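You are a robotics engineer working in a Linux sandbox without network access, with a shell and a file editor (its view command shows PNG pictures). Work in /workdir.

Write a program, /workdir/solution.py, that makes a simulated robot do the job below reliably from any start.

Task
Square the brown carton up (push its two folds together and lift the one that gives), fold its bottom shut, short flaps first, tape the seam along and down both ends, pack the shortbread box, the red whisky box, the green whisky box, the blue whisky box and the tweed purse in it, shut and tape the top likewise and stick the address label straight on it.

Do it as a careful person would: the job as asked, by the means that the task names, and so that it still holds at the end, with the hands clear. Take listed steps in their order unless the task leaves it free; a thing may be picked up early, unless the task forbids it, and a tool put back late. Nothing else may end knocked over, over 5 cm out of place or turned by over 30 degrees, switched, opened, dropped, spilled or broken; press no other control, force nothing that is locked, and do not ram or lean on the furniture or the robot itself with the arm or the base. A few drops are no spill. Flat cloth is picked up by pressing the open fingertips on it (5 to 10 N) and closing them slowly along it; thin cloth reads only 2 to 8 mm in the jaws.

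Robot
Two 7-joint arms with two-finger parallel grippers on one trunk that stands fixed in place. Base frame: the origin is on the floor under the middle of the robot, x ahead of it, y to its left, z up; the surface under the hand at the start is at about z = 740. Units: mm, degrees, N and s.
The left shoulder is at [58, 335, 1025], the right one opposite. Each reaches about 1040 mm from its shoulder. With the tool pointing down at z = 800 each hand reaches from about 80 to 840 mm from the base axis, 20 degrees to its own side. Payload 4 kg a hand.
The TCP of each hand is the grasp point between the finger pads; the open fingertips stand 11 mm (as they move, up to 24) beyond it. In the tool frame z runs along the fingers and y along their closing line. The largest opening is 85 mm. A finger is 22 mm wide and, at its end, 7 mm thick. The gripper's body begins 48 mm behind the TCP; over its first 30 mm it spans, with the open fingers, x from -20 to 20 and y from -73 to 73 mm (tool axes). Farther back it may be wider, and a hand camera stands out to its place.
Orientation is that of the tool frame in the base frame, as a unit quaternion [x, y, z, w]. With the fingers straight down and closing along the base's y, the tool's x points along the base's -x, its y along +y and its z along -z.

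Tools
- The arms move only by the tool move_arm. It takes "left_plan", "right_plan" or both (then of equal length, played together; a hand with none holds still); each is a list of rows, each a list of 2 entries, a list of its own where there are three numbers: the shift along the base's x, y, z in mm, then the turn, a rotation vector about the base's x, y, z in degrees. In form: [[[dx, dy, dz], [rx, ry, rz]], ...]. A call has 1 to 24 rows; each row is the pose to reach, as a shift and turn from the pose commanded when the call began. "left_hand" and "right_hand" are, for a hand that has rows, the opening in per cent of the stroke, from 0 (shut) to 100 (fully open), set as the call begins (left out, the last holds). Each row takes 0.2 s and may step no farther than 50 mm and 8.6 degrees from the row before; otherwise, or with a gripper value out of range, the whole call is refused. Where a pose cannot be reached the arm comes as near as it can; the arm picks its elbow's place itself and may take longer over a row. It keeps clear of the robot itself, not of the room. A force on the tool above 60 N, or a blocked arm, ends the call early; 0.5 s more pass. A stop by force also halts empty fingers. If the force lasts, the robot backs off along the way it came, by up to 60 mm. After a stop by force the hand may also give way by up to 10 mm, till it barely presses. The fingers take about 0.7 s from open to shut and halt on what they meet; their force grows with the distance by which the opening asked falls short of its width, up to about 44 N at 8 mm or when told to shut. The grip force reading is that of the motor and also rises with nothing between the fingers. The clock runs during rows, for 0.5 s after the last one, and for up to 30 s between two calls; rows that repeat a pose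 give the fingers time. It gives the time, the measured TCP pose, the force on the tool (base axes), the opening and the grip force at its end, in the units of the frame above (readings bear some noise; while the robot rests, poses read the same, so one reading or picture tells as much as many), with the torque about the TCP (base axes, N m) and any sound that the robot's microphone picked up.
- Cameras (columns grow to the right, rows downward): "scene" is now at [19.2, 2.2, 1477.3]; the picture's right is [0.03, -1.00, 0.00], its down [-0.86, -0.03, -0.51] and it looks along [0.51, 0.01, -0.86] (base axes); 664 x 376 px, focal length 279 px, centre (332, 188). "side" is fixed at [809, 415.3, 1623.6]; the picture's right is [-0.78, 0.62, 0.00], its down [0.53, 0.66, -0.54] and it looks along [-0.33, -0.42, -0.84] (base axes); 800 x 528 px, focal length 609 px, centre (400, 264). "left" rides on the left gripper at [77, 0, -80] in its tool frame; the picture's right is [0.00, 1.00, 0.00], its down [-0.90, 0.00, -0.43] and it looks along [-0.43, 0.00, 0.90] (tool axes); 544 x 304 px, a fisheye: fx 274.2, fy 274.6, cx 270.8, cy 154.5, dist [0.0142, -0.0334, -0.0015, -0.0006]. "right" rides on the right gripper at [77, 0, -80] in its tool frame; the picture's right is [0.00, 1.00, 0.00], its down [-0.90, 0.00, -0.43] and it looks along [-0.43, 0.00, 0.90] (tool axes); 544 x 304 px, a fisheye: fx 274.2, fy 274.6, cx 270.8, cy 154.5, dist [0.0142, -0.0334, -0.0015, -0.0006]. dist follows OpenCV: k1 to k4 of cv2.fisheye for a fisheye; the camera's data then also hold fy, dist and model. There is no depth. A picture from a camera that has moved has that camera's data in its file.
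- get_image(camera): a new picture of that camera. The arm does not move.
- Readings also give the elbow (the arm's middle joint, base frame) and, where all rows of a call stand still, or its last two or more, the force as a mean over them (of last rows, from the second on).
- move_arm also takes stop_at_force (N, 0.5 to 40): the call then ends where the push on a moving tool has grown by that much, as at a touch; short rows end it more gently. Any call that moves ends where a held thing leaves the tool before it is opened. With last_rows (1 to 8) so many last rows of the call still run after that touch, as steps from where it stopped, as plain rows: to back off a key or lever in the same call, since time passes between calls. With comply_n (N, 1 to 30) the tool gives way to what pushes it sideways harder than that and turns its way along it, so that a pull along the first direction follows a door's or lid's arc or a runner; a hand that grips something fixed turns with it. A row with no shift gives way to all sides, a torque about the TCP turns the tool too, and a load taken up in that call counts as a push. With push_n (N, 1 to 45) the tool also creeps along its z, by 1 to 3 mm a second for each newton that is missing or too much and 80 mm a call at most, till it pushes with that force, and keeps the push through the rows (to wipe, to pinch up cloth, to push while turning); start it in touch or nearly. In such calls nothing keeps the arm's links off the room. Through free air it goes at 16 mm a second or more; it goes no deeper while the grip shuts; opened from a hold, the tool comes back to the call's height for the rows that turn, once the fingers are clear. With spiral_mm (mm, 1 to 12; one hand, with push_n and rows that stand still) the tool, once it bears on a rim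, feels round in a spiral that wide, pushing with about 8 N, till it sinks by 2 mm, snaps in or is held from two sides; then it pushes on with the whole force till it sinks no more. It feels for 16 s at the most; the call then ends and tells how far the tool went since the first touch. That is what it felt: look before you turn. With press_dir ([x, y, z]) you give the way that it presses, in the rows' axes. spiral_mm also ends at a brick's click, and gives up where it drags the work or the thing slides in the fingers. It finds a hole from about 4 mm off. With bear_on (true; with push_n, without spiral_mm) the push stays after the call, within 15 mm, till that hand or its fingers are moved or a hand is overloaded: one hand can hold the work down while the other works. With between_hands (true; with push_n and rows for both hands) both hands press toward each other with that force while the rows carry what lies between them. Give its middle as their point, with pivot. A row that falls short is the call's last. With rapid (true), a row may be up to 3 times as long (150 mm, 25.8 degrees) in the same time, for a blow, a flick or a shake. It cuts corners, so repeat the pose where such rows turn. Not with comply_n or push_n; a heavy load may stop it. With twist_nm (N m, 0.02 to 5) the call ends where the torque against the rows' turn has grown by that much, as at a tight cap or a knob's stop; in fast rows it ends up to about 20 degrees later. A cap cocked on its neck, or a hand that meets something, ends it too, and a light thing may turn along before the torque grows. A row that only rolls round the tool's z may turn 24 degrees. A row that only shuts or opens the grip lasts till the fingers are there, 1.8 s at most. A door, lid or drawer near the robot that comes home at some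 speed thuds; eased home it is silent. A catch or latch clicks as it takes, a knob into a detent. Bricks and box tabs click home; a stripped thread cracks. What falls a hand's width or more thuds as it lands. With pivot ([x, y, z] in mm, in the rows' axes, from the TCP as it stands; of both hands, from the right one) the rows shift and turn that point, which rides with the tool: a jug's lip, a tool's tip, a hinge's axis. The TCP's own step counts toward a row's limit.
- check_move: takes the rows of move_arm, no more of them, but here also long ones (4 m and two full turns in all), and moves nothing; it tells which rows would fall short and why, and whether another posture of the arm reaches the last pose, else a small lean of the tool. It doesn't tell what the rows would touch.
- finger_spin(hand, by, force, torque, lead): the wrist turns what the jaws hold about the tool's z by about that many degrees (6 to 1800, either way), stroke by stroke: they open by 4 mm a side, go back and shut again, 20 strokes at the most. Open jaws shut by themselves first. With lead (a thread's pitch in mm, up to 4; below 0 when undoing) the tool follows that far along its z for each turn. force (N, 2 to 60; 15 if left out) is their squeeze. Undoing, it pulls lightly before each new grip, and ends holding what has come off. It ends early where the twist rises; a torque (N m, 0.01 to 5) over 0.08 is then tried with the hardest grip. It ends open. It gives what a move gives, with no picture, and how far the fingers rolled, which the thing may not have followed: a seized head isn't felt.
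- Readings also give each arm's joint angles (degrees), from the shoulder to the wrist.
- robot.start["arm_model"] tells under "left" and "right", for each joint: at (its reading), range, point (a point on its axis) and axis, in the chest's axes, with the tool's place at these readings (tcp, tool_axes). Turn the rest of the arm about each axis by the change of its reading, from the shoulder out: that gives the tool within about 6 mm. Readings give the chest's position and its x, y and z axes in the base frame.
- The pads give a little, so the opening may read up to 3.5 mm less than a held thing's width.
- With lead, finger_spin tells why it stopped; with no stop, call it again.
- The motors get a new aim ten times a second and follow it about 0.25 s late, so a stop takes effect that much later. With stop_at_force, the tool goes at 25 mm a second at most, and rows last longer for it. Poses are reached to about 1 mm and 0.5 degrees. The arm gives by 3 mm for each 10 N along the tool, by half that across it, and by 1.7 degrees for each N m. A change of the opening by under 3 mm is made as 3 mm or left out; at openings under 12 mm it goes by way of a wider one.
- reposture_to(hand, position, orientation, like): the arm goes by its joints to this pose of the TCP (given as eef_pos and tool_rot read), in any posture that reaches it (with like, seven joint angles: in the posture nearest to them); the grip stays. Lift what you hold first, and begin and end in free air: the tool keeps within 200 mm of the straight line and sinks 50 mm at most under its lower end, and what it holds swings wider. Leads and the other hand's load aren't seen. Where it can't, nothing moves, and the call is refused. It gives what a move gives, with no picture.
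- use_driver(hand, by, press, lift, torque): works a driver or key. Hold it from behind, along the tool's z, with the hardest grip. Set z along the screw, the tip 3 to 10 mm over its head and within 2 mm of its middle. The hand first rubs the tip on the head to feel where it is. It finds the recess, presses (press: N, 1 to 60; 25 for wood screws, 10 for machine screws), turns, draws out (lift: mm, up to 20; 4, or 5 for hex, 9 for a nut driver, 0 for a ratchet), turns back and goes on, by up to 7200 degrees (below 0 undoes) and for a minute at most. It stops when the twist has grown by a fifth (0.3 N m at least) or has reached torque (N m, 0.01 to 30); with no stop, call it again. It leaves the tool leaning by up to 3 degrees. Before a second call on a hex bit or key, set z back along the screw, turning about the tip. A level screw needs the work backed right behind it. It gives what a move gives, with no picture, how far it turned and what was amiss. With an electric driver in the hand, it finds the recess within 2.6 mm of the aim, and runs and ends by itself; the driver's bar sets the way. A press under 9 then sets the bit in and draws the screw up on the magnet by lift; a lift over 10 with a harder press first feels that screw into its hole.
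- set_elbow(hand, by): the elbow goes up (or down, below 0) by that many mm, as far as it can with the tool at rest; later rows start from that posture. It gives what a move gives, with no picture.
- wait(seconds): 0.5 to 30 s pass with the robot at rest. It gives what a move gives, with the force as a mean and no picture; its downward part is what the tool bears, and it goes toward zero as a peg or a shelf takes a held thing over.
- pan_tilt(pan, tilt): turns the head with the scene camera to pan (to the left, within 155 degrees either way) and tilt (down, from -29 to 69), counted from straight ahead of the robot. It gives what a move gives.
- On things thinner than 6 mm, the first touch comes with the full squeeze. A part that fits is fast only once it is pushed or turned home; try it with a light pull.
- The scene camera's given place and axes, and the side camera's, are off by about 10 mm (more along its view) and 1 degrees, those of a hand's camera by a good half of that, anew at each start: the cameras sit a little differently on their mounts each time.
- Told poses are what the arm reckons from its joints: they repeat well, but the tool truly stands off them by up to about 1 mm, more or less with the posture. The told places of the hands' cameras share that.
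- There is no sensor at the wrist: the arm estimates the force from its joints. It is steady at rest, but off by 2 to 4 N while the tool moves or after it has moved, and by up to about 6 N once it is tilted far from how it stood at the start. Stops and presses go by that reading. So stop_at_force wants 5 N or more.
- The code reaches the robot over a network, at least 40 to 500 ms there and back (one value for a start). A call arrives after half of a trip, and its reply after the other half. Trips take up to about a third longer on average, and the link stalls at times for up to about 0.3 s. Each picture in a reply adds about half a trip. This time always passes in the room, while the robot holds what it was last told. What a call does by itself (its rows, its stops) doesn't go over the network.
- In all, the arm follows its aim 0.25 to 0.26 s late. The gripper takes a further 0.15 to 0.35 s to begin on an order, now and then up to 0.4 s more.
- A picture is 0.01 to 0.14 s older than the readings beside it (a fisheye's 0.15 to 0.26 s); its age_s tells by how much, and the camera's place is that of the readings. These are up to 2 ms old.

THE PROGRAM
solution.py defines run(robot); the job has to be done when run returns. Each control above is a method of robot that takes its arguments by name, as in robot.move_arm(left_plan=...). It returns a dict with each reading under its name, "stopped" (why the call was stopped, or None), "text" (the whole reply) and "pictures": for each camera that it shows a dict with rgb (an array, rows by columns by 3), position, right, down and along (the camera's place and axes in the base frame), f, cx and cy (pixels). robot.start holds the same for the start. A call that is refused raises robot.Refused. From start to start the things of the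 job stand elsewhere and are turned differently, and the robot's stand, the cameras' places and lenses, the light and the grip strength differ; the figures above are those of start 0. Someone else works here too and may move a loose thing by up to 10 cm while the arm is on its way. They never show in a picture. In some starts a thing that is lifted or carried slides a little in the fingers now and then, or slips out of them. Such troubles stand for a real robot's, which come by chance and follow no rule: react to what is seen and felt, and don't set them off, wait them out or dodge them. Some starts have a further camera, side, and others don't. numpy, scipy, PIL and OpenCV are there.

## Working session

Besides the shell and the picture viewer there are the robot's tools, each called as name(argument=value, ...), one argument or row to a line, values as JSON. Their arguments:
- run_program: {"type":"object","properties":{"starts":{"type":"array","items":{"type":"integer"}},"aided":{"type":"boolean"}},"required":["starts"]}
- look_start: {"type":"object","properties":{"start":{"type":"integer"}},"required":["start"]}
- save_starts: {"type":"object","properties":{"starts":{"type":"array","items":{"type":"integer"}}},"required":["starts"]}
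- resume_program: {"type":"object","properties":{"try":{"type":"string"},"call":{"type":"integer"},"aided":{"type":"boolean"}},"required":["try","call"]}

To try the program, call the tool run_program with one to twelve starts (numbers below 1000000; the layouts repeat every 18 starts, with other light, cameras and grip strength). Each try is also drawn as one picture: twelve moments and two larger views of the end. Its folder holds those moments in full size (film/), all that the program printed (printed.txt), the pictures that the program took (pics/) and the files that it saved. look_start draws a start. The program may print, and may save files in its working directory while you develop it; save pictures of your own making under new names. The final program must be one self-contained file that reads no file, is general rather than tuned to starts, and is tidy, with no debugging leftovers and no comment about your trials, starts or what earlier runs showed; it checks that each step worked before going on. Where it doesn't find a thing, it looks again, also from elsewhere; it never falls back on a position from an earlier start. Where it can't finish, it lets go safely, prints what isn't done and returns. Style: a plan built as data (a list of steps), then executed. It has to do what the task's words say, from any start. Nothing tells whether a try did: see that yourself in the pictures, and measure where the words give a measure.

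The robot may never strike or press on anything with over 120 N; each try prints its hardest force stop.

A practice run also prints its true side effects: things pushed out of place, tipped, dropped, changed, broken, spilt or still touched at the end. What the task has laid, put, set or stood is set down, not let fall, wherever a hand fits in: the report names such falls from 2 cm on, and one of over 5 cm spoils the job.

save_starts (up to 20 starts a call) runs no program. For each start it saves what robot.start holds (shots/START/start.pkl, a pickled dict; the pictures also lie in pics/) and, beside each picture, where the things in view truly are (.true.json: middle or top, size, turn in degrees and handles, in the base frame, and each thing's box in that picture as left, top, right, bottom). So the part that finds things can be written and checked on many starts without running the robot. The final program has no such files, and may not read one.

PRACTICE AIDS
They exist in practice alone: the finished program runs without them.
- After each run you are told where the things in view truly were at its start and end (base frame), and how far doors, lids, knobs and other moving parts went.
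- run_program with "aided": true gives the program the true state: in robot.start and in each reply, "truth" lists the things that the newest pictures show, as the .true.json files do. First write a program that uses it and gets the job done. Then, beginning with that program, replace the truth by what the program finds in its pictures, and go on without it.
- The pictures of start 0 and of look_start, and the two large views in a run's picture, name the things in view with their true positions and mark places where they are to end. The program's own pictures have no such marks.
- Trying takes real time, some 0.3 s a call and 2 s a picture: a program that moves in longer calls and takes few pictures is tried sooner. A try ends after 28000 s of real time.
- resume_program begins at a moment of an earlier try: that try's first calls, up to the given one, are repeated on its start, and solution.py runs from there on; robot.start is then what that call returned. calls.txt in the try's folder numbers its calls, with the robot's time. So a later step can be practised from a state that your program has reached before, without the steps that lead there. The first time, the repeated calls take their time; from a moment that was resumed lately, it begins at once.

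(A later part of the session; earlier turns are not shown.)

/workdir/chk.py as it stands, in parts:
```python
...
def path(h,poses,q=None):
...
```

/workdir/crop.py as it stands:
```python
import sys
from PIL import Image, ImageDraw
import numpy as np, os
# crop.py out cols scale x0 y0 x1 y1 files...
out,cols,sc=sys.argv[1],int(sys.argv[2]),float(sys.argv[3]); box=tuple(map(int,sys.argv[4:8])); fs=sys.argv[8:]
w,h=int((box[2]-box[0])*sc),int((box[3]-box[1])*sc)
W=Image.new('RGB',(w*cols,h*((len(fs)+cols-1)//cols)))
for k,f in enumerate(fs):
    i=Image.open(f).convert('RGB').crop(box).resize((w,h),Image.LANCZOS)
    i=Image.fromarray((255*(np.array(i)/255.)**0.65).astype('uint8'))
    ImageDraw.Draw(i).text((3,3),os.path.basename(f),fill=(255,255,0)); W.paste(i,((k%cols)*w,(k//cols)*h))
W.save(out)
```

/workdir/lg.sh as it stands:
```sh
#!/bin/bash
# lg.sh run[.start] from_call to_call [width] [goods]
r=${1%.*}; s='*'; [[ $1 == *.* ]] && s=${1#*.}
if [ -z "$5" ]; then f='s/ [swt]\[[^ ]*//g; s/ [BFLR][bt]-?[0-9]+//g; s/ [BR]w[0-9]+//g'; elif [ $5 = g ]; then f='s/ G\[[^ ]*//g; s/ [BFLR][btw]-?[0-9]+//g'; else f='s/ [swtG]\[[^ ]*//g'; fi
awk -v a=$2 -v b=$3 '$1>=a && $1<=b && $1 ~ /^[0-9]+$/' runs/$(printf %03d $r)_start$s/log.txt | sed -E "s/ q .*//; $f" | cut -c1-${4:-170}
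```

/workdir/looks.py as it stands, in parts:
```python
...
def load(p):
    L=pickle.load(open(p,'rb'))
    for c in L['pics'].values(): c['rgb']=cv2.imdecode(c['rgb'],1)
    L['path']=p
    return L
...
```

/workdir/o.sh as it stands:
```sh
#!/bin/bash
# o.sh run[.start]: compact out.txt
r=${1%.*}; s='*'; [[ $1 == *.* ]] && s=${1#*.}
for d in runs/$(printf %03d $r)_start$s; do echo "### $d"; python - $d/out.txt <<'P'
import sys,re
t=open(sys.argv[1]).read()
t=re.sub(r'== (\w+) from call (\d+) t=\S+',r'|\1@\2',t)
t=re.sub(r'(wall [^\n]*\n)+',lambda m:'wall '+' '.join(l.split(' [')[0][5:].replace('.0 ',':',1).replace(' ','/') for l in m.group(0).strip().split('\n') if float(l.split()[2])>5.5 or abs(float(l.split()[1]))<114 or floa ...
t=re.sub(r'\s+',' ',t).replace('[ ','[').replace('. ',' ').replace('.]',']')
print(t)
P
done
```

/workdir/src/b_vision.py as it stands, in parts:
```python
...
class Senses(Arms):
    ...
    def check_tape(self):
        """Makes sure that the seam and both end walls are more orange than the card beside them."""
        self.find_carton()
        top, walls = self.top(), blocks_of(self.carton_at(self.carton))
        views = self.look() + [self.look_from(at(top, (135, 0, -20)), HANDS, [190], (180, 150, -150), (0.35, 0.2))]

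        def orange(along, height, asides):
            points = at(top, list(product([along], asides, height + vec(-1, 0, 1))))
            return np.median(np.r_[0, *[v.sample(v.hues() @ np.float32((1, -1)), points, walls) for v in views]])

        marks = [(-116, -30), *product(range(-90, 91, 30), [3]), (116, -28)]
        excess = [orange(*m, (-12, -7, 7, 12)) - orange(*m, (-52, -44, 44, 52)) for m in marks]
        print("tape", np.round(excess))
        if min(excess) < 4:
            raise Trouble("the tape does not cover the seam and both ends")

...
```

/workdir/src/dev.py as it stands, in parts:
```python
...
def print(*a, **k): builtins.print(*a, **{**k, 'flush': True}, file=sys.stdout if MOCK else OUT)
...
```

run_program(
  starts=[1,2,3,4,5,6,7,8],
  aided=true,
)

```text
start 1: the program ran to its end; ended at 1296 s after 681 calls; force stops 0; side effects: none; picture: runs/062_start1/film.png
truly, at the start (base frame, mm): brown carton middle [442.0, 50.0, 742.0], turned -95.0 degrees; shortbread box middle [674.0, 105.0, 758.0], turned 13.0 degrees; brown carton inside top [397.0, 54.0, 818.0], turned -95.0 degrees; whisky box middle [348.0, 270.0, 758.0], turned -96.0 degrees; whisky box middle [417.0, 263.0, 758.0], turned -94.0 degrees; whisky box middle [487.0, 257.0, 758.0], turned -97.0 degrees; tweed purse middle [627.0, 5.0, 752.0], turned -96.0 degrees; address label middle [657.0, -332.0, 815.0], turned -95.0 degrees; brown carton back top flap middle [516.0, -108.0, 751.0], turned to 0.0 degrees (shut 90.0, open 0.0); brown carton back wall middle [428.0, -99.0, 751.0], turned to 178.0 degrees (shut 90.0, open 0.0); brown carton right wall middle [424.0, -134.0, 744.0], turned to 2.0 degrees (shut 90.0, open 0.0); blue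 connector middle [496.0, 396.0, 748.0], turned 175.0 degrees; red connector middle [446.0, 400.0, 748.0], turned 175.0 degrees; red tape gun middle [438.0, -291.0, 769.0], turned -5.0 degrees; brown carton front top flap middle [530.0, 42.0, 742.0], turned to 0.0 degrees (shut 90.0, open 0.0); brown carton left top flap middle [529.0, 77.0, 748.0], turned to 0.0 degrees (shut 90.0, open 0.0)
truly, at the end (base frame, mm): shortbread box middle [464.0, 252.0, 765.0], turned -138.0 degrees; brown carton inside top [517.0, 193.0, 748.0], turned -47.0 degrees; whisky box middle [508.0, 205.0, 761.0], turned 43.0 degrees; whisky box middle [545.0, 162.0, 765.0], turned 43.0 degrees; whisky box middle [492.0, 218.0, 799.0], turned 42.0 degrees; tweed purse middle [536.0, 170.0, 795.0], turned 42.0 degrees; address label middle [492.0, 168.0, 845.0], turned 41.0 degrees; oak stave middle [433.0, -431.0, 815.0], turned -5.0 degrees; oak stave middle [429.0, -468.0, 815.0], turned -5.0 degrees; oak stave middle [426.0, -504.0, 815.0], turned -5.0 degrees; oak stave middle [422.0, -541.0, 815.0], turned -5.0 degrees; brown carton left top flap middle [468.0, 246.0, 839.0], turned to 89.9 degrees (shut 90.0, open 0.0); oak stave middle [496.0, -437.0, 815.0], turned -5.0 degrees; oak stave middle [493.0, -474.0, 815.0], turned -5.0 degrees; oak stave middle [489.0, -510.0, 815.0], turned -5.0 degrees; yellow connector middle [348.0, 409.0, 748.0], turned 175.0 degrees
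truly, parts that move: brown carton back top flap turns from 90 (shut) to 0 (open) degrees: 0 at the start, -57.4 to 90.3 on the way, 90.2 at the end; brown carton back wall turns from 90 (shut) to 0 (open) degrees: 178 at the start, 45.1 to 178 on the way, 90.9 at the end; brown carton right wall turns from 90 (shut) to 0 (open) degrees: 2 at the start, 2 to 134.9 on the way, 89.1 at the end; brown carton front top flap turns from 90 (shut) to 0 (open) degrees: 0 at the start, -57.6 to 90.3 on the way, 90.2 at the end; brown carton left top flap turns from 90 (shut) to 0 (open) degrees: 0 at the start, 0 to 92.5 on the way, 89.9 at the end; brown carton back bottom flap turns from 90 (shut) to 0 (open) degrees: 0 at the start, 0 to 90.3 on the way, 90 at the end; brown carton right bottom flap turns from 90 (shut) to 0 (open) degrees: -0 at the start, -0 to 140.3 on the way, 89.7 at the end; brown carton front bottom flap turns from 90 (shut) to 0 (open) degrees: 0 at the start, 0 to 90.3 on the way, 90 at the end

start 2: the program ran to its end; ended at 486 s after 232 calls; force stops 0; side effects: none; picture: runs/062_start2/film.png
truly, at the start (base frame, mm): brown carton middle [503.0, 200.0, 742.0], turned -87.0 degrees; shortbread box middle [741.0, 212.0, 758.0], turned 91.0 degrees; brown carton inside top [458.0, 198.0, 818.0], turned -87.0 degrees; whisky box middle [379.0, 404.0, 758.0], turned -88.0 degrees; whisky box middle [448.0, 408.0, 758.0], turned -86.0 degrees; whisky box middle [706.0, 312.0, 758.0], turned 17.0 degrees; tweed purse middle [761.0, 431.0, 752.0], turned -17.0 degrees; address label middle [770.0, -147.0, 815.0], turned -87.0 degrees; red connector middle [457.0, 547.0, 748.0], turned -177.0 degrees; white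 connector middle [407.0, 545.0, 748.0], turned -177.0 degrees; blue connector middle [507.0, 550.0, 748.0], turned -177.0 degrees; brown carton back bottom flap middle [421.0, 46.0, 751.0], turned to 0.0 degrees (shut 90.0, open 0.0); yellow connector middle [359.0, 543.0, 748.0], turned -177.0 degrees; brown carton right bottom flap middle [427.0, 11.0, 744.0], turned to -0.0 degrees (shut 90.0, open 0.0); brown carton back wall middle [510.0, 51.0, 751.0], turned to 178.0 degrees (shut 90.0, open 0.0); brown carton right wall middle [512.0, 15.0, 744.0], turned to 2.0 degrees (shut 90.0, open 0.0)
truly, at the end (base frame, mm): brown carton middle [316.0, 303.0, 866.0], turned -150.0 degrees; shortbread box middle [741.0, 212.0, 758.0], turned 91.0 degrees; brown carton inside top [354.0, 237.0, 911.0], turned -150.0 degrees; whisky box middle [376.0, 409.0, 758.0], turned -88.0 degrees; whisky box middle [448.0, 411.0, 758.0], turned -85.0 degrees; whisky box middle [706.0, 312.0, 758.0], turned 17.0 degrees; tweed purse middle [761.0, 431.0, 752.0], turned -17.0 degrees; address label middle [770.0, -147.0, 815.0], turned -87.0 degrees; brown carton front bottom flap middle [330.0, 278.0, 942.0], turned to 49.1 degrees (shut 90.0, open 0.0); brown carton left bottom flap middle [416.0, 273.0, 915.0], turned to 87.8 degrees (shut 90.0, open 0.0); brown carton back bottom flap middle [375.0, 194.0, 941.0], turned to 51.2 degrees (shut 90.0, open 0.0); brown carton right bottom flap middle [289.0, 199.0, 915.0], turned to 87.9 degrees (shut 90.0, open 0.0); brown carton left wall middle [450.0, 292.0, 866.0], turned to 88.8 degrees (shut 90.0, open 0.0); brown carton right wall middle [256.0, 180.0, 866.0], turned to 88.8 degrees (shut 90.0, open 0.0); brown carton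 front top flap middle [316.0, 303.0, 778.0], turned to 1.4 degrees (shut 90.0, open 0.0); brown carton back wall middle [390.0, 169.0, 866.0], turned to 91.2 degrees (shut 90.0, open 0.0)
truly, parts that move: brown carton back bottom flap turns from 90 (shut) to 0 (open) degrees: 0 at the start, 0 to 87.9 on the way, 51.2 at the end; brown carton right bottom flap turns from 90 (shut) to 0 (open) degrees: -0 at the start, -0 to 143.9 on the way, 87.9 at the end; brown carton back wall turns from 90 (shut) to 0 (open) degrees: 178 at the start, 45 to 178 on the way, 91.2 at the end; brown carton right wall turns from 90 (shut) to 0 (open) degrees: 2 at the start, 2 to 135 on the way, 88.8 at the end; brown carton front bottom flap turns from 90 (shut) to 0 (open) degrees: 0 at the start, 0 to 85.5 on the way, 49.1 at the end; brown carton front top flap turns from 90 (shut) to 0 (open) degrees: 0 at the start, -0.7 to 1.4 on the way, 1.4 at the end; brown carton left top flap turns from 90 (shut) to 0 (open) degrees: 0 at the start, 0 to 0 on the way, 0 at the end; brown carton back top flap turns from 90 (shut) to 0 (open) degrees: 0 at the start, 0 to 2 on the way, 1.2 at the end
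FAILED tape1

start 3: the program ran to its end; ended at 1686 s after 834 calls; force stops 0; side effects: none; picture: runs/062_start3/film.png
truly, at the start (base frame, mm): brown carton middle [564.0, -60.0, 742.0], turned -97.0 degrees; shortbread box middle [694.0, 136.0, 758.0], turned -95.0 degrees; brown carton inside top [519.0, -54.0, 818.0], turned -97.0 degrees; whisky box middle [513.0, 110.0, 758.0], turned 0.0 degrees; whisky box middle [784.0, -35.0, 758.0], turned 32.0 degrees; whisky box middle [597.0, 207.0, 758.0], turned 163.0 degrees; tweed purse middle [798.0, 201.0, 752.0], turned -124.0 degrees; address label middle [769.0, -447.0, 815.0], turned -97.0 degrees; red tape gun middle [552.0, -400.0, 769.0], turned -7.0 degrees; brown carton back wall middle [546.0, -208.0, 751.0], turned to 178.0 degrees (shut 90.0, open 0.0); brown carton back top flap middle [634.0, -219.0, 751.0], turned to 0.0 degrees (shut 90.0, open 0.0); brown carton back bottom flap middle [458.0, -198.0, 751.0], turned to 0.0 degrees (shut 90.0, open 0.0); white connector middle [527.0, 296.0, 748.0], turned 173.0 degrees; red connector middle [577.0, 290.0, 748.0], turned 173.0 degrees; yellow connector middle [479.0, 302.0, 748.0], turned 173.0 degrees; blue connector middle [626.0, 284.0, 748.0], turned 173.0 degrees
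truly, at the end (base frame, mm): brown carton middle [541.0, 85.0, 792.0], turned -2.0 degrees; address label middle [769.0, -447.0, 815.0], turned -97.0 degrees; oak stave middle [543.0, -540.0, 815.0], turned -7.0 degrees; yellow connector middle [479.0, 302.0, 748.0], turned 173.0 degrees; small hoop middle [422.0, -561.0, 747.0], turned 83.0 degrees; oak stave middle [538.0, -577.0, 815.0], turned -7.0 degrees; oak stave middle [534.0, -613.0, 815.0], turned -7.0 degrees; white connector middle [527.0, 296.0, 748.0], turned 173.0 degrees; red tape gun middle [557.0, -400.0, 769.0], turned -9.0 degrees; oak stave middle [606.0, -548.0, 815.0], turned -7.0 degrees; oak stave middle [529.0, -650.0, 815.0], turned -7.0 degrees; oak stave middle [602.0, -584.0, 815.0], turned -7.0 degrees; red connector middle [577.0, 290.0, 748.0], turned 173.0 degrees; oak stave middle [525.0, -687.0, 815.0], turned -7.0 degrees; oak stave middle [597.0, -621.0, 815.0], turned -7.0 degrees
truly, parts that move: brown carton back wall turns from 90 (shut) to 0 (open) degrees: 178 at the start, 45 to 178 on the way, 92.1 at the end; brown carton back top flap turns from 90 (shut) to 0 (open) degrees: 0 at the start, -60.6 to 90.3 on the way, 90.2 at the end; brown carton back bottom flap turns from 90 (shut) to 0 (open) degrees: 0 at the start, 0 to 90.3 on the way, 90 at the end; brown carton front bottom flap turns from 90 (shut) to 0 (open) degrees: 0 at the start, 0 to 90.3 on the way, 90 at the end; brown carton left bottom flap turns from 90 (shut) to 0 (open) degrees: 0 at the start, 0 to 144.1 on the way, 89.7 at the end; brown carton left wall turns from 90 (shut) to 0 (open) degrees: 2 at the start, 2 to 96.6 on the way, 87.9 at the end; brown carton front top flap turns from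 90 (shut) to 0 (open) degrees: 0 at the start, -54.1 to 90.3 on the way, 90.2 at the end; brown carton left top flap turns from 90 (shut) to 0 (open) degrees: 0 at the start, 0 to 96.4 on the way, 89.9 at the end
FAILED tape2

start 4: the program ran to its end; ended at 490 s after 244 calls; force stops 3, the hardest at 76 N; side effects: none; picture: runs/062_start4/film.png
truly, at the start (base frame, mm): brown carton middle [480.0, 131.0, 742.0], turned 4.0 degrees; shortbread box middle [680.0, 500.0, 758.0], turned -70.0 degrees; brown carton inside top [483.0, 87.0, 818.0], turned 4.0 degrees; whisky box middle [317.0, 423.0, 758.0], turned -78.0 degrees; whisky box middle [405.0, 397.0, 758.0], turned -74.0 degrees; whisky box middle [504.0, 387.0, 758.0], turned -80.0 degrees; tweed purse middle [592.0, 363.0, 752.0], turned -105.0 degrees; address label middle [765.0, -155.0, 815.0], turned -64.0 degrees; brown carton left bottom flap middle [450.0, 44.0, 748.0], turned to 0.0 degrees (shut 90.0, open 0.0); blue connector middle [454.0, 547.0, 748.0], turned -176.0 degrees; brown carton left wall middle [445.0, 129.0, 748.0], turned to 2.0 degrees (shut 90.0, open 0.0); red connector middle [404.0, 544.0, 748.0], turned -176.0 degrees; brown carton front bottom flap middle [485.0, 43.0, 742.0], turned to 0.0 degrees (shut 90.0, open 0.0); white connector middle [354.0, 540.0, 748.0], turned -176.0 degrees; brown carton left top flap middle [439.0, 214.0, 748.0], turned to 0.0 degrees (shut 90.0, open 0.0); yellow connector middle [307.0, 537.0, 748.0], turned -176.0 degrees
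truly, at the end (base frame, mm): brown carton middle [484.0, 338.0, 866.0], turned 168.0 degrees; shortbread box middle [680.0, 500.0, 758.0], turned -70.0 degrees; brown carton inside top [468.0, 263.0, 911.0], turned 168.0 degrees; whisky box middle [317.0, 423.0, 758.0], turned -78.0 degrees; whisky box middle [411.0, 417.0, 758.0], turned -67.0 degrees; whisky box middle [504.0, 391.0, 758.0], turned -80.0 degrees; tweed purse middle [592.0, 363.0, 752.0], turned -105.0 degrees; address label middle [765.0, -155.0, 815.0], turned -64.0 degrees; brown carton front bottom flap middle [483.0, 333.0, 955.0], turned to 7.8 degrees (shut 90.0, open 0.0); brown carton right bottom flap middle [394.0, 277.0, 920.0], turned to 80.0 degrees (shut 90.0, open 0.0); brown carton right wall middle [357.0, 285.0, 866.0], turned to 88.5 degrees (shut 90.0, open 0.0); brown carton back bottom flap middle [450.0, 193.0, 955.0], turned to 7.3 degrees (shut 90.0, open 0.0); brown carton left bottom flap middle [539.0, 249.0, 912.0], turned to 91.9 degrees (shut 90.0, open 0.0); brown carton right top flap middle [356.0, 285.0, 781.0], turned to -1.1 degrees (shut 90.0, open 0.0); brown carton back wall middle [449.0, 188.0, 866.0], turned to 91.5 degrees (shut 90.0, open 0.0); oak stave middle [533.0, -389.0, 815.0], turned 4.0 degrees
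truly, parts that move: brown carton left bottom flap turns from 90 (shut) to 0 (open) degrees: 0 at the start, 0 to 152.3 on the way, 91.9 at the end; brown carton left wall turns from 90 (shut) to 0 (open) degrees: 2 at the start, 2 to 99.9 on the way, 89.7 at the end; brown carton front bottom flap turns from 90 (shut) to 0 (open) degrees: 0 at the start, 0 to 20.7 on the way, 7.8 at the end; brown carton left top flap turns from 90 (shut) to 0 (open) degrees: 0 at the start, 0 to 1.3 on the way, 1.3 at the end; brown carton front top flap turns from 90 (shut) to 0 (open) degrees: 0 at the start, -0.8 to 5.8 on the way, 5.8 at the end; brown carton back top flap turns from 90 (shut) to 0 (open) degrees: 0 at the start, -1.4 to 2.4 on the way, -0.7 at the end; brown carton right top flap turns from 90 (shut) to 0 (open) degrees: -0 at the start, -1.1 to -0 on the way, -1.1 at the end; brown carton back wall turns from 90 (shut) to 0 (open) degrees: 178 at the start, 45 to 178 on the way, 91.5 at the end
FAILED long1

start 5: the program ran to its end; ended at 1107 s after 511 calls; force stops 0; side effects: none; picture: runs/062_start5/film.png
truly, at the start (base frame, mm): brown carton middle [451.0, 76.0, 742.0], turned -94.0 degrees; shortbread box middle [559.0, 239.0, 758.0], turned -25.0 degrees; brown carton inside top [407.0, 79.0, 818.0], turned -94.0 degrees; whisky box middle [352.0, 294.0, 758.0], turned -94.0 degrees; whisky box middle [422.0, 289.0, 758.0], turned -92.0 degrees; whisky box middle [638.0, 70.0, 758.0], turned -131.0 degrees; tweed purse middle [674.0, 221.0, 752.0], turned -114.0 degrees; address label middle [675.0, -300.0, 815.0], turned -94.0 degrees; blue connector middle [497.0, 423.0, 748.0], turned 176.0 degrees; red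 connector middle [447.0, 426.0, 748.0], turned 176.0 degrees; white connector middle [398.0, 430.0, 748.0], turned 176.0 degrees; yellow connector middle [350.0, 433.0, 748.0], turned 176.0 degrees; brown carton back wall middle [441.0, -73.0, 751.0], turned to 178.0 degrees (shut 90.0, open 0.0); brown carton right wall middle [438.0, -109.0, 744.0], turned to 2.0 degrees (shut 90.0, open 0.0); brown carton back top flap middle [529.0, -80.0, 751.0], turned to 0.0 degrees (shut 90.0, open 0.0); red tape gun middle [456.0, -265.0, 769.0], turned -4.0 degrees
truly, at the end (base frame, mm): brown carton middle [371.0, 191.0, 866.0], turned -162.0 degrees; shortbread box middle [560.0, 240.0, 758.0], turned -24.0 degrees; brown carton inside top [394.0, 118.0, 911.0], turned -162.0 degrees; whisky box middle [352.0, 294.0, 758.0], turned -94.0 degrees; whisky box middle [422.0, 297.0, 758.0], turned -92.0 degrees; whisky box middle [638.0, 70.0, 758.0], turned -131.0 degrees; tweed purse middle [674.0, 221.0, 752.0], turned -114.0 degrees; address label middle [675.0, -300.0, 815.0], turned -94.0 degrees; oak stave middle [454.0, -405.0, 815.0], turned -4.0 degrees; oak stave middle [451.0, -442.0, 815.0], turned -4.0 degrees; brown carton front bottom flap middle [383.0, 154.0, 917.0], turned to 90.3 degrees (shut 90.0, open 0.0); oak stave middle [448.0, -479.0, 815.0], turned -4.0 degrees; oak stave middle [446.0, -515.0, 815.0], turned -4.0 degrees; oak stave middle [517.0, -409.0, 815.0], turned -4.0 degrees; oak stave middle [443.0, -552.0, 815.0], turned -4.0 degrees; oak stave middle [515.0, -446.0, 815.0], turned -4.0 degrees
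truly, parts that move: brown carton back wall turns from 90 (shut) to 0 (open) degrees: 178 at the start, 45 to 178 on the way, 91.1 at the end; brown carton right wall turns from 90 (shut) to 0 (open) degrees: 2 at the start, 2 to 135 on the way, 88.9 at the end; brown carton back top flap turns from 90 (shut) to 0 (open) degrees: 0 at the start, -0.2 to 2.1 on the way, 1.3 at the end; brown carton back bottom flap turns from 90 (shut) to 0 (open) degrees: 0 at the start, 0 to 90.3 on the way, 90.3 at the end; brown carton right bottom flap turns from 90 (shut) to 0 (open) degrees: -0 at the start, -0 to 146.1 on the way, 90 at the end; brown carton front bottom flap turns from 90 (shut) to 0 (open) degrees: 0 at the start, 0 to 90.3 on the way, 90.3 at the end; brown carton left bottom flap turns from 90 (shut) to 0 (open) degrees: 0 at the start, 0 to 139.7 on the way, 90 at the end; brown carton left wall turns from 90 (shut) to 0 (open) degrees: 2 at the start, 2 to 98 on the way, 88.9 at the end
FAILED tape1

start 6: the program ran to its end; ended at 1400 s after 721 calls; force stops 0; side effects: none; picture: runs/062_start6/film.png
truly, at the start (base frame, mm): brown carton middle [448.0, 8.0, 742.0], turned -90.0 degrees; shortbread box middle [636.0, 251.0, 758.0], turned 98.0 degrees; brown carton inside top [404.0, 8.0, 818.0], turned -90.0 degrees; whisky box middle [360.0, 249.0, 758.0], turned 66.0 degrees; whisky box middle [452.0, 199.0, 758.0], turned -78.0 degrees; whisky box middle [534.0, 253.0, 758.0], turned -87.0 degrees; tweed purse middle [789.0, 277.0, 752.0], turned 38.0 degrees; address label middle [749.0, -342.0, 815.0], turned -99.0 degrees; brown carton back bottom flap middle [359.0, -142.0, 751.0], turned to 0.0 degrees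 (shut 90.0, open 0.0); brown carton front bottom flap middle [359.0, 8.0, 742.0], turned to 0.0 degrees (shut 90.0, open 0.0); brown carton left bottom flap middle [363.0, 43.0, 748.0], turned to 0.0 degrees (shut 90.0, open 0.0); brown carton back wall middle [447.0, -142.0, 751.0], turned to 178.0 degrees (shut 90.0, open 0.0); red connector middle [469.0, 361.0, 748.0], turned -180.0 degrees; white connector middle [419.0, 361.0, 748.0], turned -180.0 degrees; brown carton left wall middle [448.0, 43.0, 748.0], turned to 2.0 degrees (shut 90.0, open 0.0); blue connector middle [519.0, 361.0, 748.0], turned -180.0 degrees
truly, at the end (base frame, mm): shortbread box middle [445.0, 227.0, 765.0], turned 44.0 degrees; brown carton inside top [498.0, 171.0, 748.0], turned -47.0 degrees; whisky box middle [489.0, 181.0, 761.0], turned -137.0 degrees; whisky box middle [522.0, 142.0, 765.0], turned -137.0 degrees; whisky box middle [475.0, 194.0, 799.0], turned -136.0 degrees; tweed purse middle [514.0, 147.0, 794.0], turned -136.0 degrees; address label middle [473.0, 146.0, 845.0], turned 41.0 degrees; brown carton left top flap middle [450.0, 224.0, 839.0], turned to 89.9 degrees (shut 90.0, open 0.0); yellow connector middle [371.0, 361.0, 748.0], turned -180.0 degrees; brown carton left wall middle [423.0, 251.0, 792.0], turned to 88.4 degrees (shut 90.0, open 0.0); oak stave middle [534.0, -468.0, 815.0], turned 0.0 degrees; white connector middle [419.0, 361.0, 748.0], turned -180.0 degrees; oak stave middle [535.0, -505.0, 815.0], turned 0.0 degrees; small hoop middle [418.0, -503.0, 747.0], turned 90.0 degrees; red connector middle [469.0, 361.0, 748.0], turned -180.0 degrees; oak stave middle [535.0, -542.0, 815.0], turned 0.0 degrees
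truly, parts that move: brown carton back bottom flap turns from 90 (shut) to 0 (open) degrees: 0 at the start, -0.3 to 90.3 on the way, 90 at the end; brown carton front bottom flap turns from 90 (shut) to 0 (open) degrees: 0 at the start, 0 to 90.3 on the way, 90 at the end; brown carton left bottom flap turns from 90 (shut) to 0 (open) degrees: 0 at the start, 0 to 143.8 on the way, 89.7 at the end; brown carton back wall turns from 90 (shut) to 0 (open) degrees: 178 at the start, 45 to 178 on the way, 91.6 at the end; brown carton left wall turns from 90 (shut) to 0 (open) degrees: 2 at the start, 2 to 135 on the way, 88.4 at the end; brown carton right bottom flap turns from 90 (shut) to 0 (open) degrees: -0 at the start, -0 to 141.9 on the way, 89.7 at the end; brown carton right wall turns from 90 (shut) to 0 (open) degrees: 2 at the start, 2 to 135 on the way, 88.4 at the end; brown carton back top flap turns from 90 (shut) to 0 (open) degrees: 0 at the start, -61.3 to 90.3 on the way, 90.2 at the end

start 7: the program ran to its end; ended at 1325 s after 704 calls; force stops 0; side effects: none; picture: runs/062_start7/film.png
truly, at the start (base frame, mm): brown carton middle [506.0, -77.0, 742.0], turned -122.0 degrees; shortbread box middle [630.0, 142.0, 758.0], turned -91.0 degrees; brown carton inside top [468.0, -54.0, 818.0], turned -122.0 degrees; whisky box middle [406.0, 213.0, 758.0], turned -94.0 degrees; whisky box middle [519.0, 160.0, 758.0], turned -128.0 degrees; whisky box middle [711.0, 135.0, 758.0], turned 67.0 degrees; tweed purse middle [738.0, -56.0, 752.0], turned -144.0 degrees; address label middle [778.0, -406.0, 815.0], turned -106.0 degrees; brown carton back top flap middle [503.0, -252.0, 751.0], turned to 0.0 degrees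 (shut 90.0, open 0.0); brown carton right top flap middle [481.0, -279.0, 744.0], turned to -0.0 degrees (shut 90.0, open 0.0); brown carton back wall middle [427.0, -205.0, 751.0], turned to 178.0 degrees (shut 90.0, open 0.0); brown carton right wall middle [409.0, -235.0, 744.0], turned to 2.0 degrees (shut 90.0, open 0.0); red tape gun middle [488.0, -399.0, 769.0], turned -5.0 degrees; brown carton back bottom flap middle [352.0, -158.0, 751.0], turned to 0.0 degrees (shut 90.0, open 0.0); red connector middle [504.0, 308.0, 748.0], turned 175.0 degrees; blue connector middle [554.0, 303.0, 748.0], turned 175.0 degrees
truly, at the end (base frame, mm): brown carton middle [464.0, 142.0, 792.0], turned 8.0 degrees; address label middle [778.0, -406.0, 815.0], turned -106.0 degrees; oak stave middle [492.0, -523.0, 815.0], turned -5.0 degrees; oak stave middle [489.0, -560.0, 815.0], turned -5.0 degrees; yellow connector middle [407.0, 317.0, 748.0], turned 175.0 degrees; white connector middle [454.0, 313.0, 748.0], turned 175.0 degrees; oak stave middle [486.0, -597.0, 815.0], turned -5.0 degrees; small hoop middle [373.0, -548.0, 747.0], turned 85.0 degrees; oak stave middle [556.0, -529.0, 815.0], turned -5.0 degrees; oak stave middle [553.0, -566.0, 815.0], turned -5.0 degrees; red connector middle [504.0, 308.0, 748.0], turned 175.0 degrees; oak stave middle [482.0, -633.0, 815.0], turned -5.0 degrees; oak stave middle [549.0, -602.0, 815.0], turned -5.0 degrees; brown carton front top flap middle [470.0, 104.0, 843.0], turned to 90.3 degrees (shut 90.0, open 0.0); oak stave middle [479.0, -670.0, 815.0], turned -5.0 degrees; blue connector middle [554.0, 303.0, 748.0], turned 175.0 degrees
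truly, parts that move: brown carton back top flap turns from 90 (shut) to 0 (open) degrees: 0 at the start, -58.2 to 90.3 on the way, 90.3 at the end; brown carton right top flap turns from 90 (shut) to 0 (open) degrees: -0 at the start, -0 to 90.8 on the way, 89.9 at the end; brown carton back wall turns from 90 (shut) to 0 (open) degrees: 178 at the start, 45 to 178 on the way, 91.9 at the end; brown carton right wall turns from 90 (shut) to 0 (open) degrees: 2 at the start, 2 to 135 on the way, 88.1 at the end; brown carton back bottom flap turns from 90 (shut) to 0 (open) degrees: 0 at the start, -0.1 to 90.3 on the way, 90 at the end; brown carton front top flap turns from 90 (shut) to 0 (open) degrees: 0 at the start, -56.9 to 90.3 on the way, 90.3 at the end; brown carton right bottom flap turns from 90 (shut) to 0 (open) degrees: -0 at the start, -0 to 142.7 on the way, 89.7 at the end; brown carton front bottom flap turns from 90 (shut) to 0 (open) degrees: 0 at the start, 0 to 90.3 on the way, 90 at the end
FAILED tape2

start 8: the program ran to its end; ended at 556 s after 266 calls; force stops 0; side effects: none; picture: runs/062_start8/film.png
truly, at the start (base frame, mm): shortbread box middle [706.0, -25.0, 758.0], turned -172.0 degrees; brown carton inside top [465.0, 93.0, 818.0], turned -111.0 degrees; whisky box middle [372.0, 222.0, 758.0], turned 84.0 degrees; whisky box middle [474.0, 318.0, 758.0], turned -120.0 degrees; whisky box middle [642.0, 304.0, 758.0], turned -123.0 degrees; tweed purse middle [772.0, 371.0, 752.0], turned 23.0 degrees; address label middle [796.0, -270.0, 815.0], turned -91.0 degrees; brown carton back bottom flap middle [370.0, -31.0, 751.0], turned to 0.0 degrees (shut 90.0, open 0.0); brown carton right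 bottom flap middle [362.0, -65.0, 744.0], turned to -0.0 degrees (shut 90.0, open 0.0); brown carton back wall middle [453.0, -63.0, 751.0], turned to 178.0 degrees (shut 90.0, open 0.0); brown carton right wall middle [441.0, -96.0, 744.0], turned to 2.0 degrees (shut 90.0, open 0.0); brown carton back top flap middle [536.0, -94.0, 751.0], turned to 0.0 degrees (shut 90.0, open 0.0); brown carton front bottom flap middle [423.0, 109.0, 742.0], turned to 0.0 degrees (shut 90.0, open 0.0); brown carton right top flap middle [520.0, -126.0, 744.0], turned to -0.0 degrees (shut 90.0, open 0.0); yellow connector middle [431.0, 467.0, 748.0], turned 174.0 degrees; brown carton left bottom flap middle [440.0, 140.0, 748.0], turned to 0.0 degrees (shut 90.0, open 0.0)
truly, at the end (base frame, mm): brown carton middle [486.0, 137.0, 866.0], turned -175.0 degrees; shortbread box middle [706.0, -25.0, 758.0], turned -172.0 degrees; brown carton inside top [493.0, 60.0, 911.0], turned -175.0 degrees; whisky box middle [371.0, 222.0, 758.0], turned 83.0 degrees; whisky box middle [474.0, 318.0, 758.0], turned -120.0 degrees; whisky box middle [642.0, 304.0, 758.0], turned -123.0 degrees; tweed purse middle [772.0, 371.0, 752.0], turned 23.0 degrees; address label middle [796.0, -270.0, 815.0], turned -91.0 degrees; oak stave middle [502.0, -411.0, 815.0], turned -6.0 degrees; oak stave middle [498.0, -448.0, 815.0], turned -6.0 degrees; oak stave middle [506.0, -374.0, 815.0], turned -6.0 degrees; oak stave middle [495.0, -484.0, 815.0], turned -6.0 degrees; oak stave middle [491.0, -521.0, 815.0], turned -6.0 degrees; small hoop middle [386.0, -397.0, 747.0], turned 84.0 degrees; marked tap stave middle [487.0, -558.0, 815.0], turned -6.0 degrees; yellow connector middle [431.0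, 467.0, 748.0], turned 174.0 degrees
truly, parts that move: brown carton back bottom flap turns from 90 (shut) to 0 (open) degrees: 0 at the start, 0 to 90.3 on the way, 90.3 at the end; brown carton right bottom flap turns from 90 (shut) to 0 (open) degrees: -0 at the start, -0 to 140.5 on the way, 90 at the end; brown carton back wall turns from 90 (shut) to 0 (open) degrees: 178 at the start, 45.3 to 178 on the way, 91.3 at the end; brown carton right wall turns from 90 (shut) to 0 (open) degrees: 2 at the start, 2 to 134.7 on the way, 88.7 at the end; brown carton back top flap turns from 90 (shut) to 0 (open) degrees: 0 at the start, -0.6 to 2.1 on the way, 1.1 at the end; brown carton front bottom flap turns from 90 (shut) to 0 (open) degrees: 0 at the start, 0 to 90.3 on the way, 90.3 at the end; brown carton right top flap turns from 90 (shut) to 0 (open) degrees: -0 at the start, -0 to -0 on the way, 0 at the end; brown carton left bottom flap turns from 90 (shut) to 0 (open) degrees: 0 at the start, 0 to 147.9 on the way, 90.1 at the end
FAILED tape1
```

```bash
cd /workdir; ./o.sh 62 | sed -E 's/grip [0-9. ]+//g; s/the tape does not cover the seam and both ends/NOCOVER/g' | cut -c1-2200
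```

```text
### runs/062_start1
 |survey@0 |square@42 |bottomup@76 |short1@93 flaps [78 97] |lengthwise@114 place (155, -5, 20) 0 [136 carton 96% by 0,-1,-1 err 3,3,1] |long1@152 [155 carton 92% by 2,1,0 err -5,-3,0] flaps [58 91] |tape1@170 held gun [0.2 -1.6 0.8] 70 [0.5 0.7 0.6] wall 116:5.8/0.0 -116:7.1/0.0 [-122.1 -47.8] [-7.3 -2.3 -2.5] 22.1 tape [16 19 21 20 21 18 22 22 7] |onside@250 |upright@270 |spread@288 flaps [81 96] |pack1@306 shortbread 52 |pack2@340 red 73 |pack3@371 green 48 |pack4@402 blue 97 |pack5@433 [439 tweed purse 79% by 2,10,0 err 3,12,0] tweed 94 |shut2@463 flaps [32 95] |place2@493 place (155, 175, 12) 18 |tape2@512 held gun [0.6 -1 -0.2] 89 [0.4 1.5 0.6] wall 116:7.1/0.0 -116:6.5/0.0 [-123.7 -49.4] [-6.7 -0.7 -1.8] 22.1 tape [16 15 17 19 20 20 19 21 13] |place3@590 |label@609 |check3@670 label [0.2 -34.3 0 ] -0.8349706145871778 |END@679 
### runs/062_start2
 |survey@0 |square@42 |bottomup@77 |short1@96 [99 carton 95% by 0,0,-1 err 1,6,0] flaps [75 96] |lengthwise@117 place (135, -55, 12) 22 |long1@157 flaps [54 94] |tape1@174 [190 carton 74% by 4,38,16 err 1,1,0] !! 194 ['tape_ready:1379', 'travel:429'] tape1: the right arm finds no way !! 201 ['tape_ready:1379', 'travel:429'] tape1: the right arm finds no way [206 carton 94% by -21,34,7 err 0,-1,0] !! 207 ['tape_ready:1379', 'travel:429'] tape1: the right arm finds no way !! 213 ['tape_ready:1379', 'travel:429'] tape1: the right arm finds no way 
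### runs/062_start3
 |survey@0 |square@37 |bottomup@68 |short1@88 flaps [76 97] |lengthwise@107 place (135, 90, 12) 23 |long1@147 [150 carton 85% by -3,2,-1 err -5,0,0] flaps [58 82] |tape1@164 held gun [-0.1 -3.1 1.7] 67 [0.4 0.7 0.5] wall 116:8.4/0.4 -116:6.2/0.0 [-121.3 -48.2] [-8.6 0.2 -1.2] 22.0 tape [23 20 21 21 21 22 24 23 5] |onside@247 |upright@265 |spread@283 flaps [87 94] |pack1@302 shortbread 65 |pack2@334 [340 red whisky box 86% by 1,21,11 err 0,0,1] red 74 |pack3@364 green 53 |pack4@394 blue 92 |pack5@425 tweed 98 |shut2@454 flaps [35 97] |place2@483 place (155, 115, 5) 24 |tape2@502 held gun [1.2 -2.4 -1.3] 80 [0.5 1.4 0.7] wall 119:9.2/0.0 -116:5.9/0.0 [-121.6 -50.6] [-7.2 2.9 -1 ] 22.4 tape [20 17 19 21 22 22 22 23 -22] !! 578 ['check_tape:932'] tape2: NOCOVER held gun [1.9 0.8 -1.9] 81 [0.5 1.1 0.6] wall 116:8.8/1.2 -116:6.2/0.4 [-122 -46.5] [-7.5 1.6 -0.3] 22.8 tape [20 18 19 21 22 21 23 23 -22] !! 660 ['check_tape:932'] tape2: NOCOVER held gun [1.6 0.7 -1.6] 81 [0.6 1.1 0.7] wall 119:7.6/0.4 -119:6.7/0.0 [-125.6 -47.8] [-8.3 1.5 -0.6] 22.0 tape [20 17 19 21 21 22 22 23 -22] !! 739 ['check_tape:932'] tape2: NOCOVER held gun [0.7 0.2 0.5] 82 [0.5 1 0.7] wall 119:8.2/0.4 -116:6.8/0.0 [-123.7 -47.8] [-8.7 2.5 -0.5] 22.4 tape [21 17 19 21 22 21 22 23 -22] !! 817 ['check_tape:932'] tape2: NOCOVER 
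### runs/062_start4
 |survey@0 |square@42 [101 carton 92% by 7,-18,-2 err 1,3,1] |bottomup@101 |short1@120 flaps [79 96] |lengthwise@140 place (155, 55, 5) 18 |long1@179 !! 191 ['bend:1248', 'both:1018'] long1: stopped in row 15 (left hand): the force on the tool passed its limit at 76 N (the readings are from after the stop); the commanded pose is now the measured one [202 carton 97% by -5,36,2 err 0,0,0] !! 202 ['bend:1247', 'find_carton:823'] long1: the carton has moved !! 212 ['bend:1248', 'both:1018'] long1: stopped in row 15 (left hand): the force on the tool passed its limit at 66 N (the readings are from after the stop); the commanded pose is now the measured one [229 carton 94% by 37,26,-28 err -1,0,0] !! 236 ['bend:1248', 'both:1018'] long1: stopped in row 15 (left hand): the force on the tool passed its limit at 70 N (the readings are from after the stop); the commanded pose is now the measured one 
### runs/062_start5
 |survey@0 |square@41 |bottomup@77 |short1@96 flaps [87 97] |lengthwise@115 place (135, 90, 20) 7 |long1@154 [157 carton 90% by 0,1,0 err -5,-1,0] flaps [63 95] |tape1@172 held gun [-3.6 -2.4 0.1] 56 [0.5 0.8 0.6] wall 113:5.3/0.8 -116:3.8/0.8 [-117.8 -45.5] [-5.9 -4 0.1] 23.1 tape [-0 10 15 17 14 17 22 22 4] !! 249 ['check_tape:932'] tape1: NOCOVER held gun [-0.4 1.9 -1 ] 58 [1.1 2.4 1.4] wall 116:5.1/1.0 -122:2.9/0.8 [-123.6 -40.8] [-7 -4.5 -0.3] 22.9 tape [-0 9 17 18 12 17 21 22 3] !! 331 ['check_tape:932'] tape1: NOCOVER held gun [-0.7 1.5 -1 ] 59 [0.8 2.4 1 ] wall 116:4.1/1.0 -119:2.5/1.0 [-122.1 -41.5] [-6.4 -5.4 -0.7] 23.1 tape [20 11 17 18 14 18 22 22 3] !! 415 ['check_tape:932'] tape1: NOCOVER held gun [-1 2.4 -0.8] 64 [0.9 1.8 1.1] wall 116:4.3/1.0 -119:3.2/0.8 [-122.4 -41.1] [-5.8 -3.4 -0.5] 23.1 tape [20 12 16 17 14 18 23 21 3] !! 497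 ['check_tape:932'] tape1: NOCOVER 
### runs/062_start6
 |survey@0 |square@39 |bottomup@88 |short1@108 flaps [79 96] |lengthwise@127 place (155, -55, 12) 20 |long1@165 flaps [50 93] |tape1@183 [186 tape gun 84% by 2,-19,-3 err 0,0,0] held gun [-3.5 -4.5 0.9] 57 [0.7 1.2 1 ] wall 116:6.2/0.2 -116:3.6/0.7 -113:4.1/1.5 [-115.2 -45.3] [-3.4 1.6 -5.4] 23.6 tape [19 21 22 22 21 20 21 22 26] |onside@272 |upright@292 |spread@311 flaps [89 95] |pack1@330 shortbread 74 |pack2@361 red 83 |pack3@391 [397 green whisky box 87% by 1,22,-2 err 0,0,0] green 60 |pack4@420 blue 96 |pack5@449 [455 tweed purse 81% by 1,0,0 err 5,4,-3] tweed 96 |shut2@478 flaps [36 94] |place2@508 place (155, 65, 12) 23 |tape2@528 !! 547 ['tape_ready:1378', 'travel:427'] tape2: stopped (right hand): the arm was blocked; the commanded pose is now the measured one held gun [-2.3 -1.4 1.3] 68 [0.5 0.9 0.6] wall 116:5.9/0.2 -116:3.3/0.7 -113:2.6/1.1 [-115.8 -47.3] [-4.5 1 -5 ] 23.6 tape [15 19 19 20 21 21 22 22 10] |place3@621 |label@640 |check3@702 label [-1.2 -34.9 0 ] -1.098265371090804 |END@711 
### runs/062_start7
 |survey@0 |square@36 |bottomup@82 |short1@102 flaps [79 96] |lengthwise@122 place (135, -55, 20) 14 |long1@162 flaps [53 94] |tape1@180 held gun [-3.4 -2.2 -0.4] 63 [0.5 1 0.7] wall 119:5.9/0.0 -116:5.0/0.8 [-118.6 -46.5] [-5.8 0 -2.3] 23.2 tape [19 21 21 21 19 21 23 24 8] |onside@258 |upright@279 |spread@297 flaps [86 91] |pack1@314 shortbread 70 |pack2@346 red 78 |pack3@378 green 47 |pack4@407 blue 96 |pack5@436 tweed 93 |shut2@467 flaps [35 95] |place2@498 place (155, 150, 12) 22 |tape2@517 held gun [-13.4 -6.7 3.9] 71 [0.5 0.9 0.6] wall 116:5.5/1.2 -116:3.7/0.8 [-119 -48.7] [-4.8 0.2 -3.5] 23.2 tape [1 12 16 19 19 18 18 18 10] !! 594 ['check_tape:932'] tape2: NOCOVER !! 615 ['tape_ready:1378',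 'travel:427'] tape2: stopped (right hand): the held thing left the tool; the commanded pose is now the measured one [658 tape gun 24% by 21,-107,47 err 0,0,0] !! 658 ['take_gun:1313', 'find_gun:814'] tape2: the tape gun is not to be seen [696 tape gun 20% by 67,-129,45 err 0,0,0] !! 696 ['take_gun:1313', 'find_gun:814'] tape2: the tape gun is not to be seen 
### runs/062_start8
 |survey@0 |square@39 [85 carton 91% by 0,-5,0 err -1,-6,1] |bottomup@85 |short1@104 flaps [71 95] |lengthwise@123 place (155, 5, 12) 15 |long1@161 [164 carton 94% by 6,1,-2 err -6,-2,0] flaps [58 95] |tape1@178 held gun [-18.5 -5.3 2.9] 74 [0.4 0.7 0.5] wall 119:4.1/0.8 !! 232 ['tape:1411', 'press_wall:1389'] tape1: the right hand fell short !! 240 ['tape_ready:1379', 'travel:429'] tape1: the right arm finds no way !! 246 ['tape_ready:1379', 'travel:429'] tape1: the right arm finds no way !! 252 ['tape_ready:1379', 'travel:429'] tape1: the right arm finds no way 
```

```bash
cd /workdir && cat > farviews.py <<'E'
import sys,glob,os,re
# the single hand pictures that follow the tape checks
out=[]
for a in sys.argv[1:]:
    r,s,*k=a.split('.'); d=f'runs/{int(r):03d}_start{s}'
    fs=sorted((int(os.path.basename(f).split('_')[0]),f) for f in glob.glob(d+'/pics/*.png'))
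    single=[f for i,(n,f) in enumerate(fs) if n>150 and 'scene' not in f and 'side' not in f and fs[i-1][0]!=n-1]
    out+=[single[int(i)] for i in k]
print(' '.join(out))
E
python crop.py v/a.png 4 1.1 120 60 420 280 $(python farviews.py 62.3.0.1 62.5.0.3 62.6.0.1 62.7.0.1)
```

```text
(no output)
```

View /workdir/v/a.png

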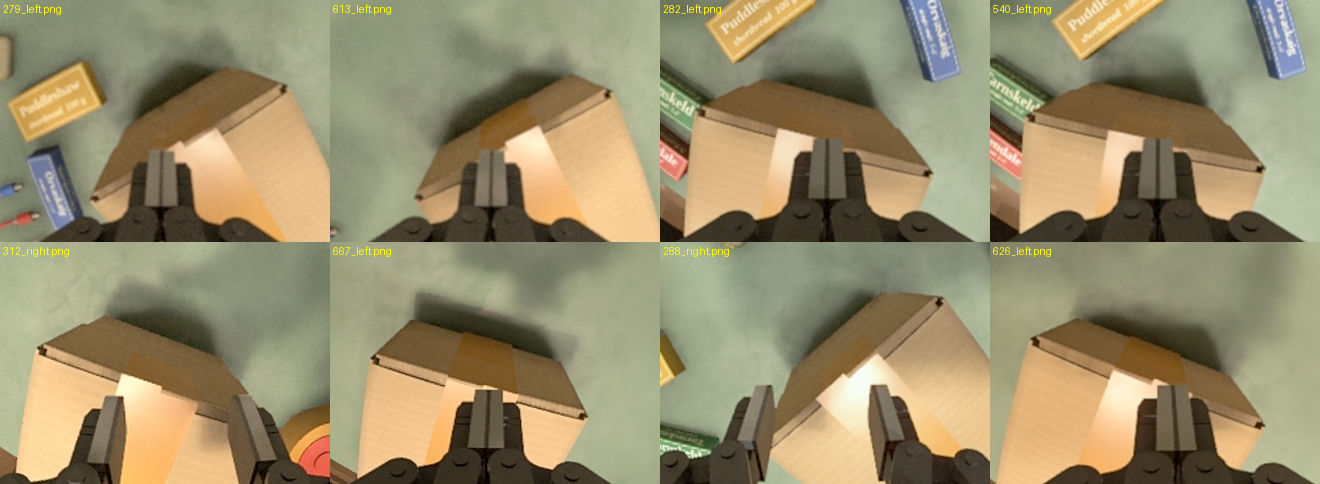

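```bash
cd /workdir && cat > gs.py <<'E'
import pickle,glob,sys
for d in sorted(glob.glob(f'runs/{int(sys.argv[1]):03d}_*')):
    f=[]
    for p in sorted(glob.glob(d+'/look_*.pkl'))[:24]:
        s=pickle.load(open(p,'rb'))['state']
        if 20<s['right_grip_width']<25: f.append(s['right_gripper_force'])
    print(d[9:],f[:1],end='; ')
E
python gs.py 62; echo; t() { ./lg.sh $1 $2 $3 400 | sed -E 's/ l[-0-9,]+ F[-0-9,]+ w[0-9]+//; s/the microphone picked up//; s/sound://' | cut -c1-${4:-150}; }; t 62.5 208 238
```

```text
start1 [38.5]; start2 [23.2]; start3 [33.8]; start4 []; start5 [20.5]; start6 [22.0]; start7 [25.0]; start8 [22.7]; 
208 r662,173,1016 F-3,-4,-3 w22 C[388,176,866]y-165t90 G[654,167,968]y-160t89 
209 r652,171,1017 F-2,-2,-3 w22 C[388,176,866]y-165t90 G[644,165,969]y-161t88 
210 r650,170,1017 F-1,-2,-1 w22 C[387,176,867]y-165t90 G[643,164,969]y-161t88 ['heard: rip']
211 r647,169,1017 F0,-2,-2 w22 C[387,176,867]y-165t90 G[641,164,968]y-160t88 
212 r644,168,1017 F2,-1,-2 w23 C[387,176,867]y-165t90 G[639,163,968]y-160t88 
213 r610,159,1099 F-6,-2,-3 w22 C[388,176,866]y-165t90 G[612,157,1050]y-161t89 ['heard: rip']
214 r550,142,1118 F-5,-2,-1 w22 C[388,176,866]y-165t90 G[565,144,1071]y-142t88 
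215 r550,143,1116 F-4,-4,8 w22 C[388,176,866]y-165t90 G[564,144,1068]y-146t89 ['heard: rip']
216 r447,114,1115 F-3,-2,9 w22 C[388,176,866]y-165t90 G[461,115,1068]y-147t89 ['heard: rip, rip, rip']
217 r447,114,1115 F-3,-2,0 w22 C[387,177,866]y-165t90 G[461,116,1067]y-150t89 ['stopped in row 2 (left hand): the held thing left the tool']
218 r447,114,1115 F-3,-2,-1 w22 C[387,177,866]y-165t90 G[461,116,1068]y-150t89 
219 r447,114,1115 F-6,-3,-3 w22 C[387,177,866]y-165t90 G[461,116,1068]y-150t89 Lw89 
220 r447,114,1115 F-5,-2,-3 w22 C[388,175,866]y-165t90 G[461,116,1068]y-150t89 Lw89 
221 r331,82,1120 F-2,-2,7 w22 C[388,175,866]y-165t90 G[353,86,1076]y2t89 Lw89 ['heard: rip, rip, rip, rip']
222 r322,78,1120 F-2,-2,10 w22 C[388,175,866]y-165t90 G[345,82,1077]y4t89 Lw89 
223 r214,49,1099 F-4,-4,-2 w22 C[388,175,866]y-165t90 G[252,56,1069]y11t88 Lw89 
224 r194,42,1090 F-4,-1,-1 w22 C[388,175,866]y-165t90 G[235,51,1065]y12t88 Lw89 
225 r155,32,1050 F-6,-3,-2 w22 C[388,175,866]y-165t90 G[201,42,1036]y13t89 Lw89 
226 r165,35,1050 F-8,-4,-3 w22 C[388,175,866]y-165t90 G[210,45,1035]y13t89 Lw89 
227 r167,36,1050 F-8,-5,-1 w22 C[388,175,866]y-165t90 G[212,45,1034]y13t89 Lw89 
228 r169,36,1050 F-10,-4,-2 w23 C[388,175,866]y-165t90 G[214,46,1033]y13t89 Lw89 
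229 r171,37,1015 F-6,-4,0 w23 C[388,175,866]y-165t90 G[216,47,997]y13t89 Lw89 
230 r211,47,1043 F-7,-4,-3 w24 C[388,175,866]y-165t90 G[250,56,1013]y13t89 Lw89 ['heard: snap']
231 r241,56,1146 F-4,-2,-3 w22 C[388,175,866]y-165t90 G[273,63,1107]y14t89 Lw89 
232 r242,56,1146 F-4,-3,-4 w22 C[385,180,866]y-164t90 G[273,64,1107]y14t89 Lw89 
233 r215,33,1144 F-3,-1,-3 w22 C[385,180,866]y-164t90 G[264,44,1138]y11t83 Lw89 
234 r380,-170,959 F-2,-3,-2 w22 C[385,180,866]y-164t90 G[428,-168,973]y-6t58 Lw89 
235 r410,-286,776 F-1,-1,-2 w22 C[385,180,866]y-164t90 G[460,-273,773]y-5t2 
236 r410,-285,770 F-1,-1,3 w22 C[385,180,866]y-164t90 G[459,-272,769]y-5t0 
237 r410,-285,770 F-1,-1,2 w42 C[385,180,866]y-164t90 G[459,-273,769]y-5t0 
238 r410,-285,867 F0,-2,0 w42 C[385,180,866]y-164t90 G[459,-273,769]y-5t0 
```

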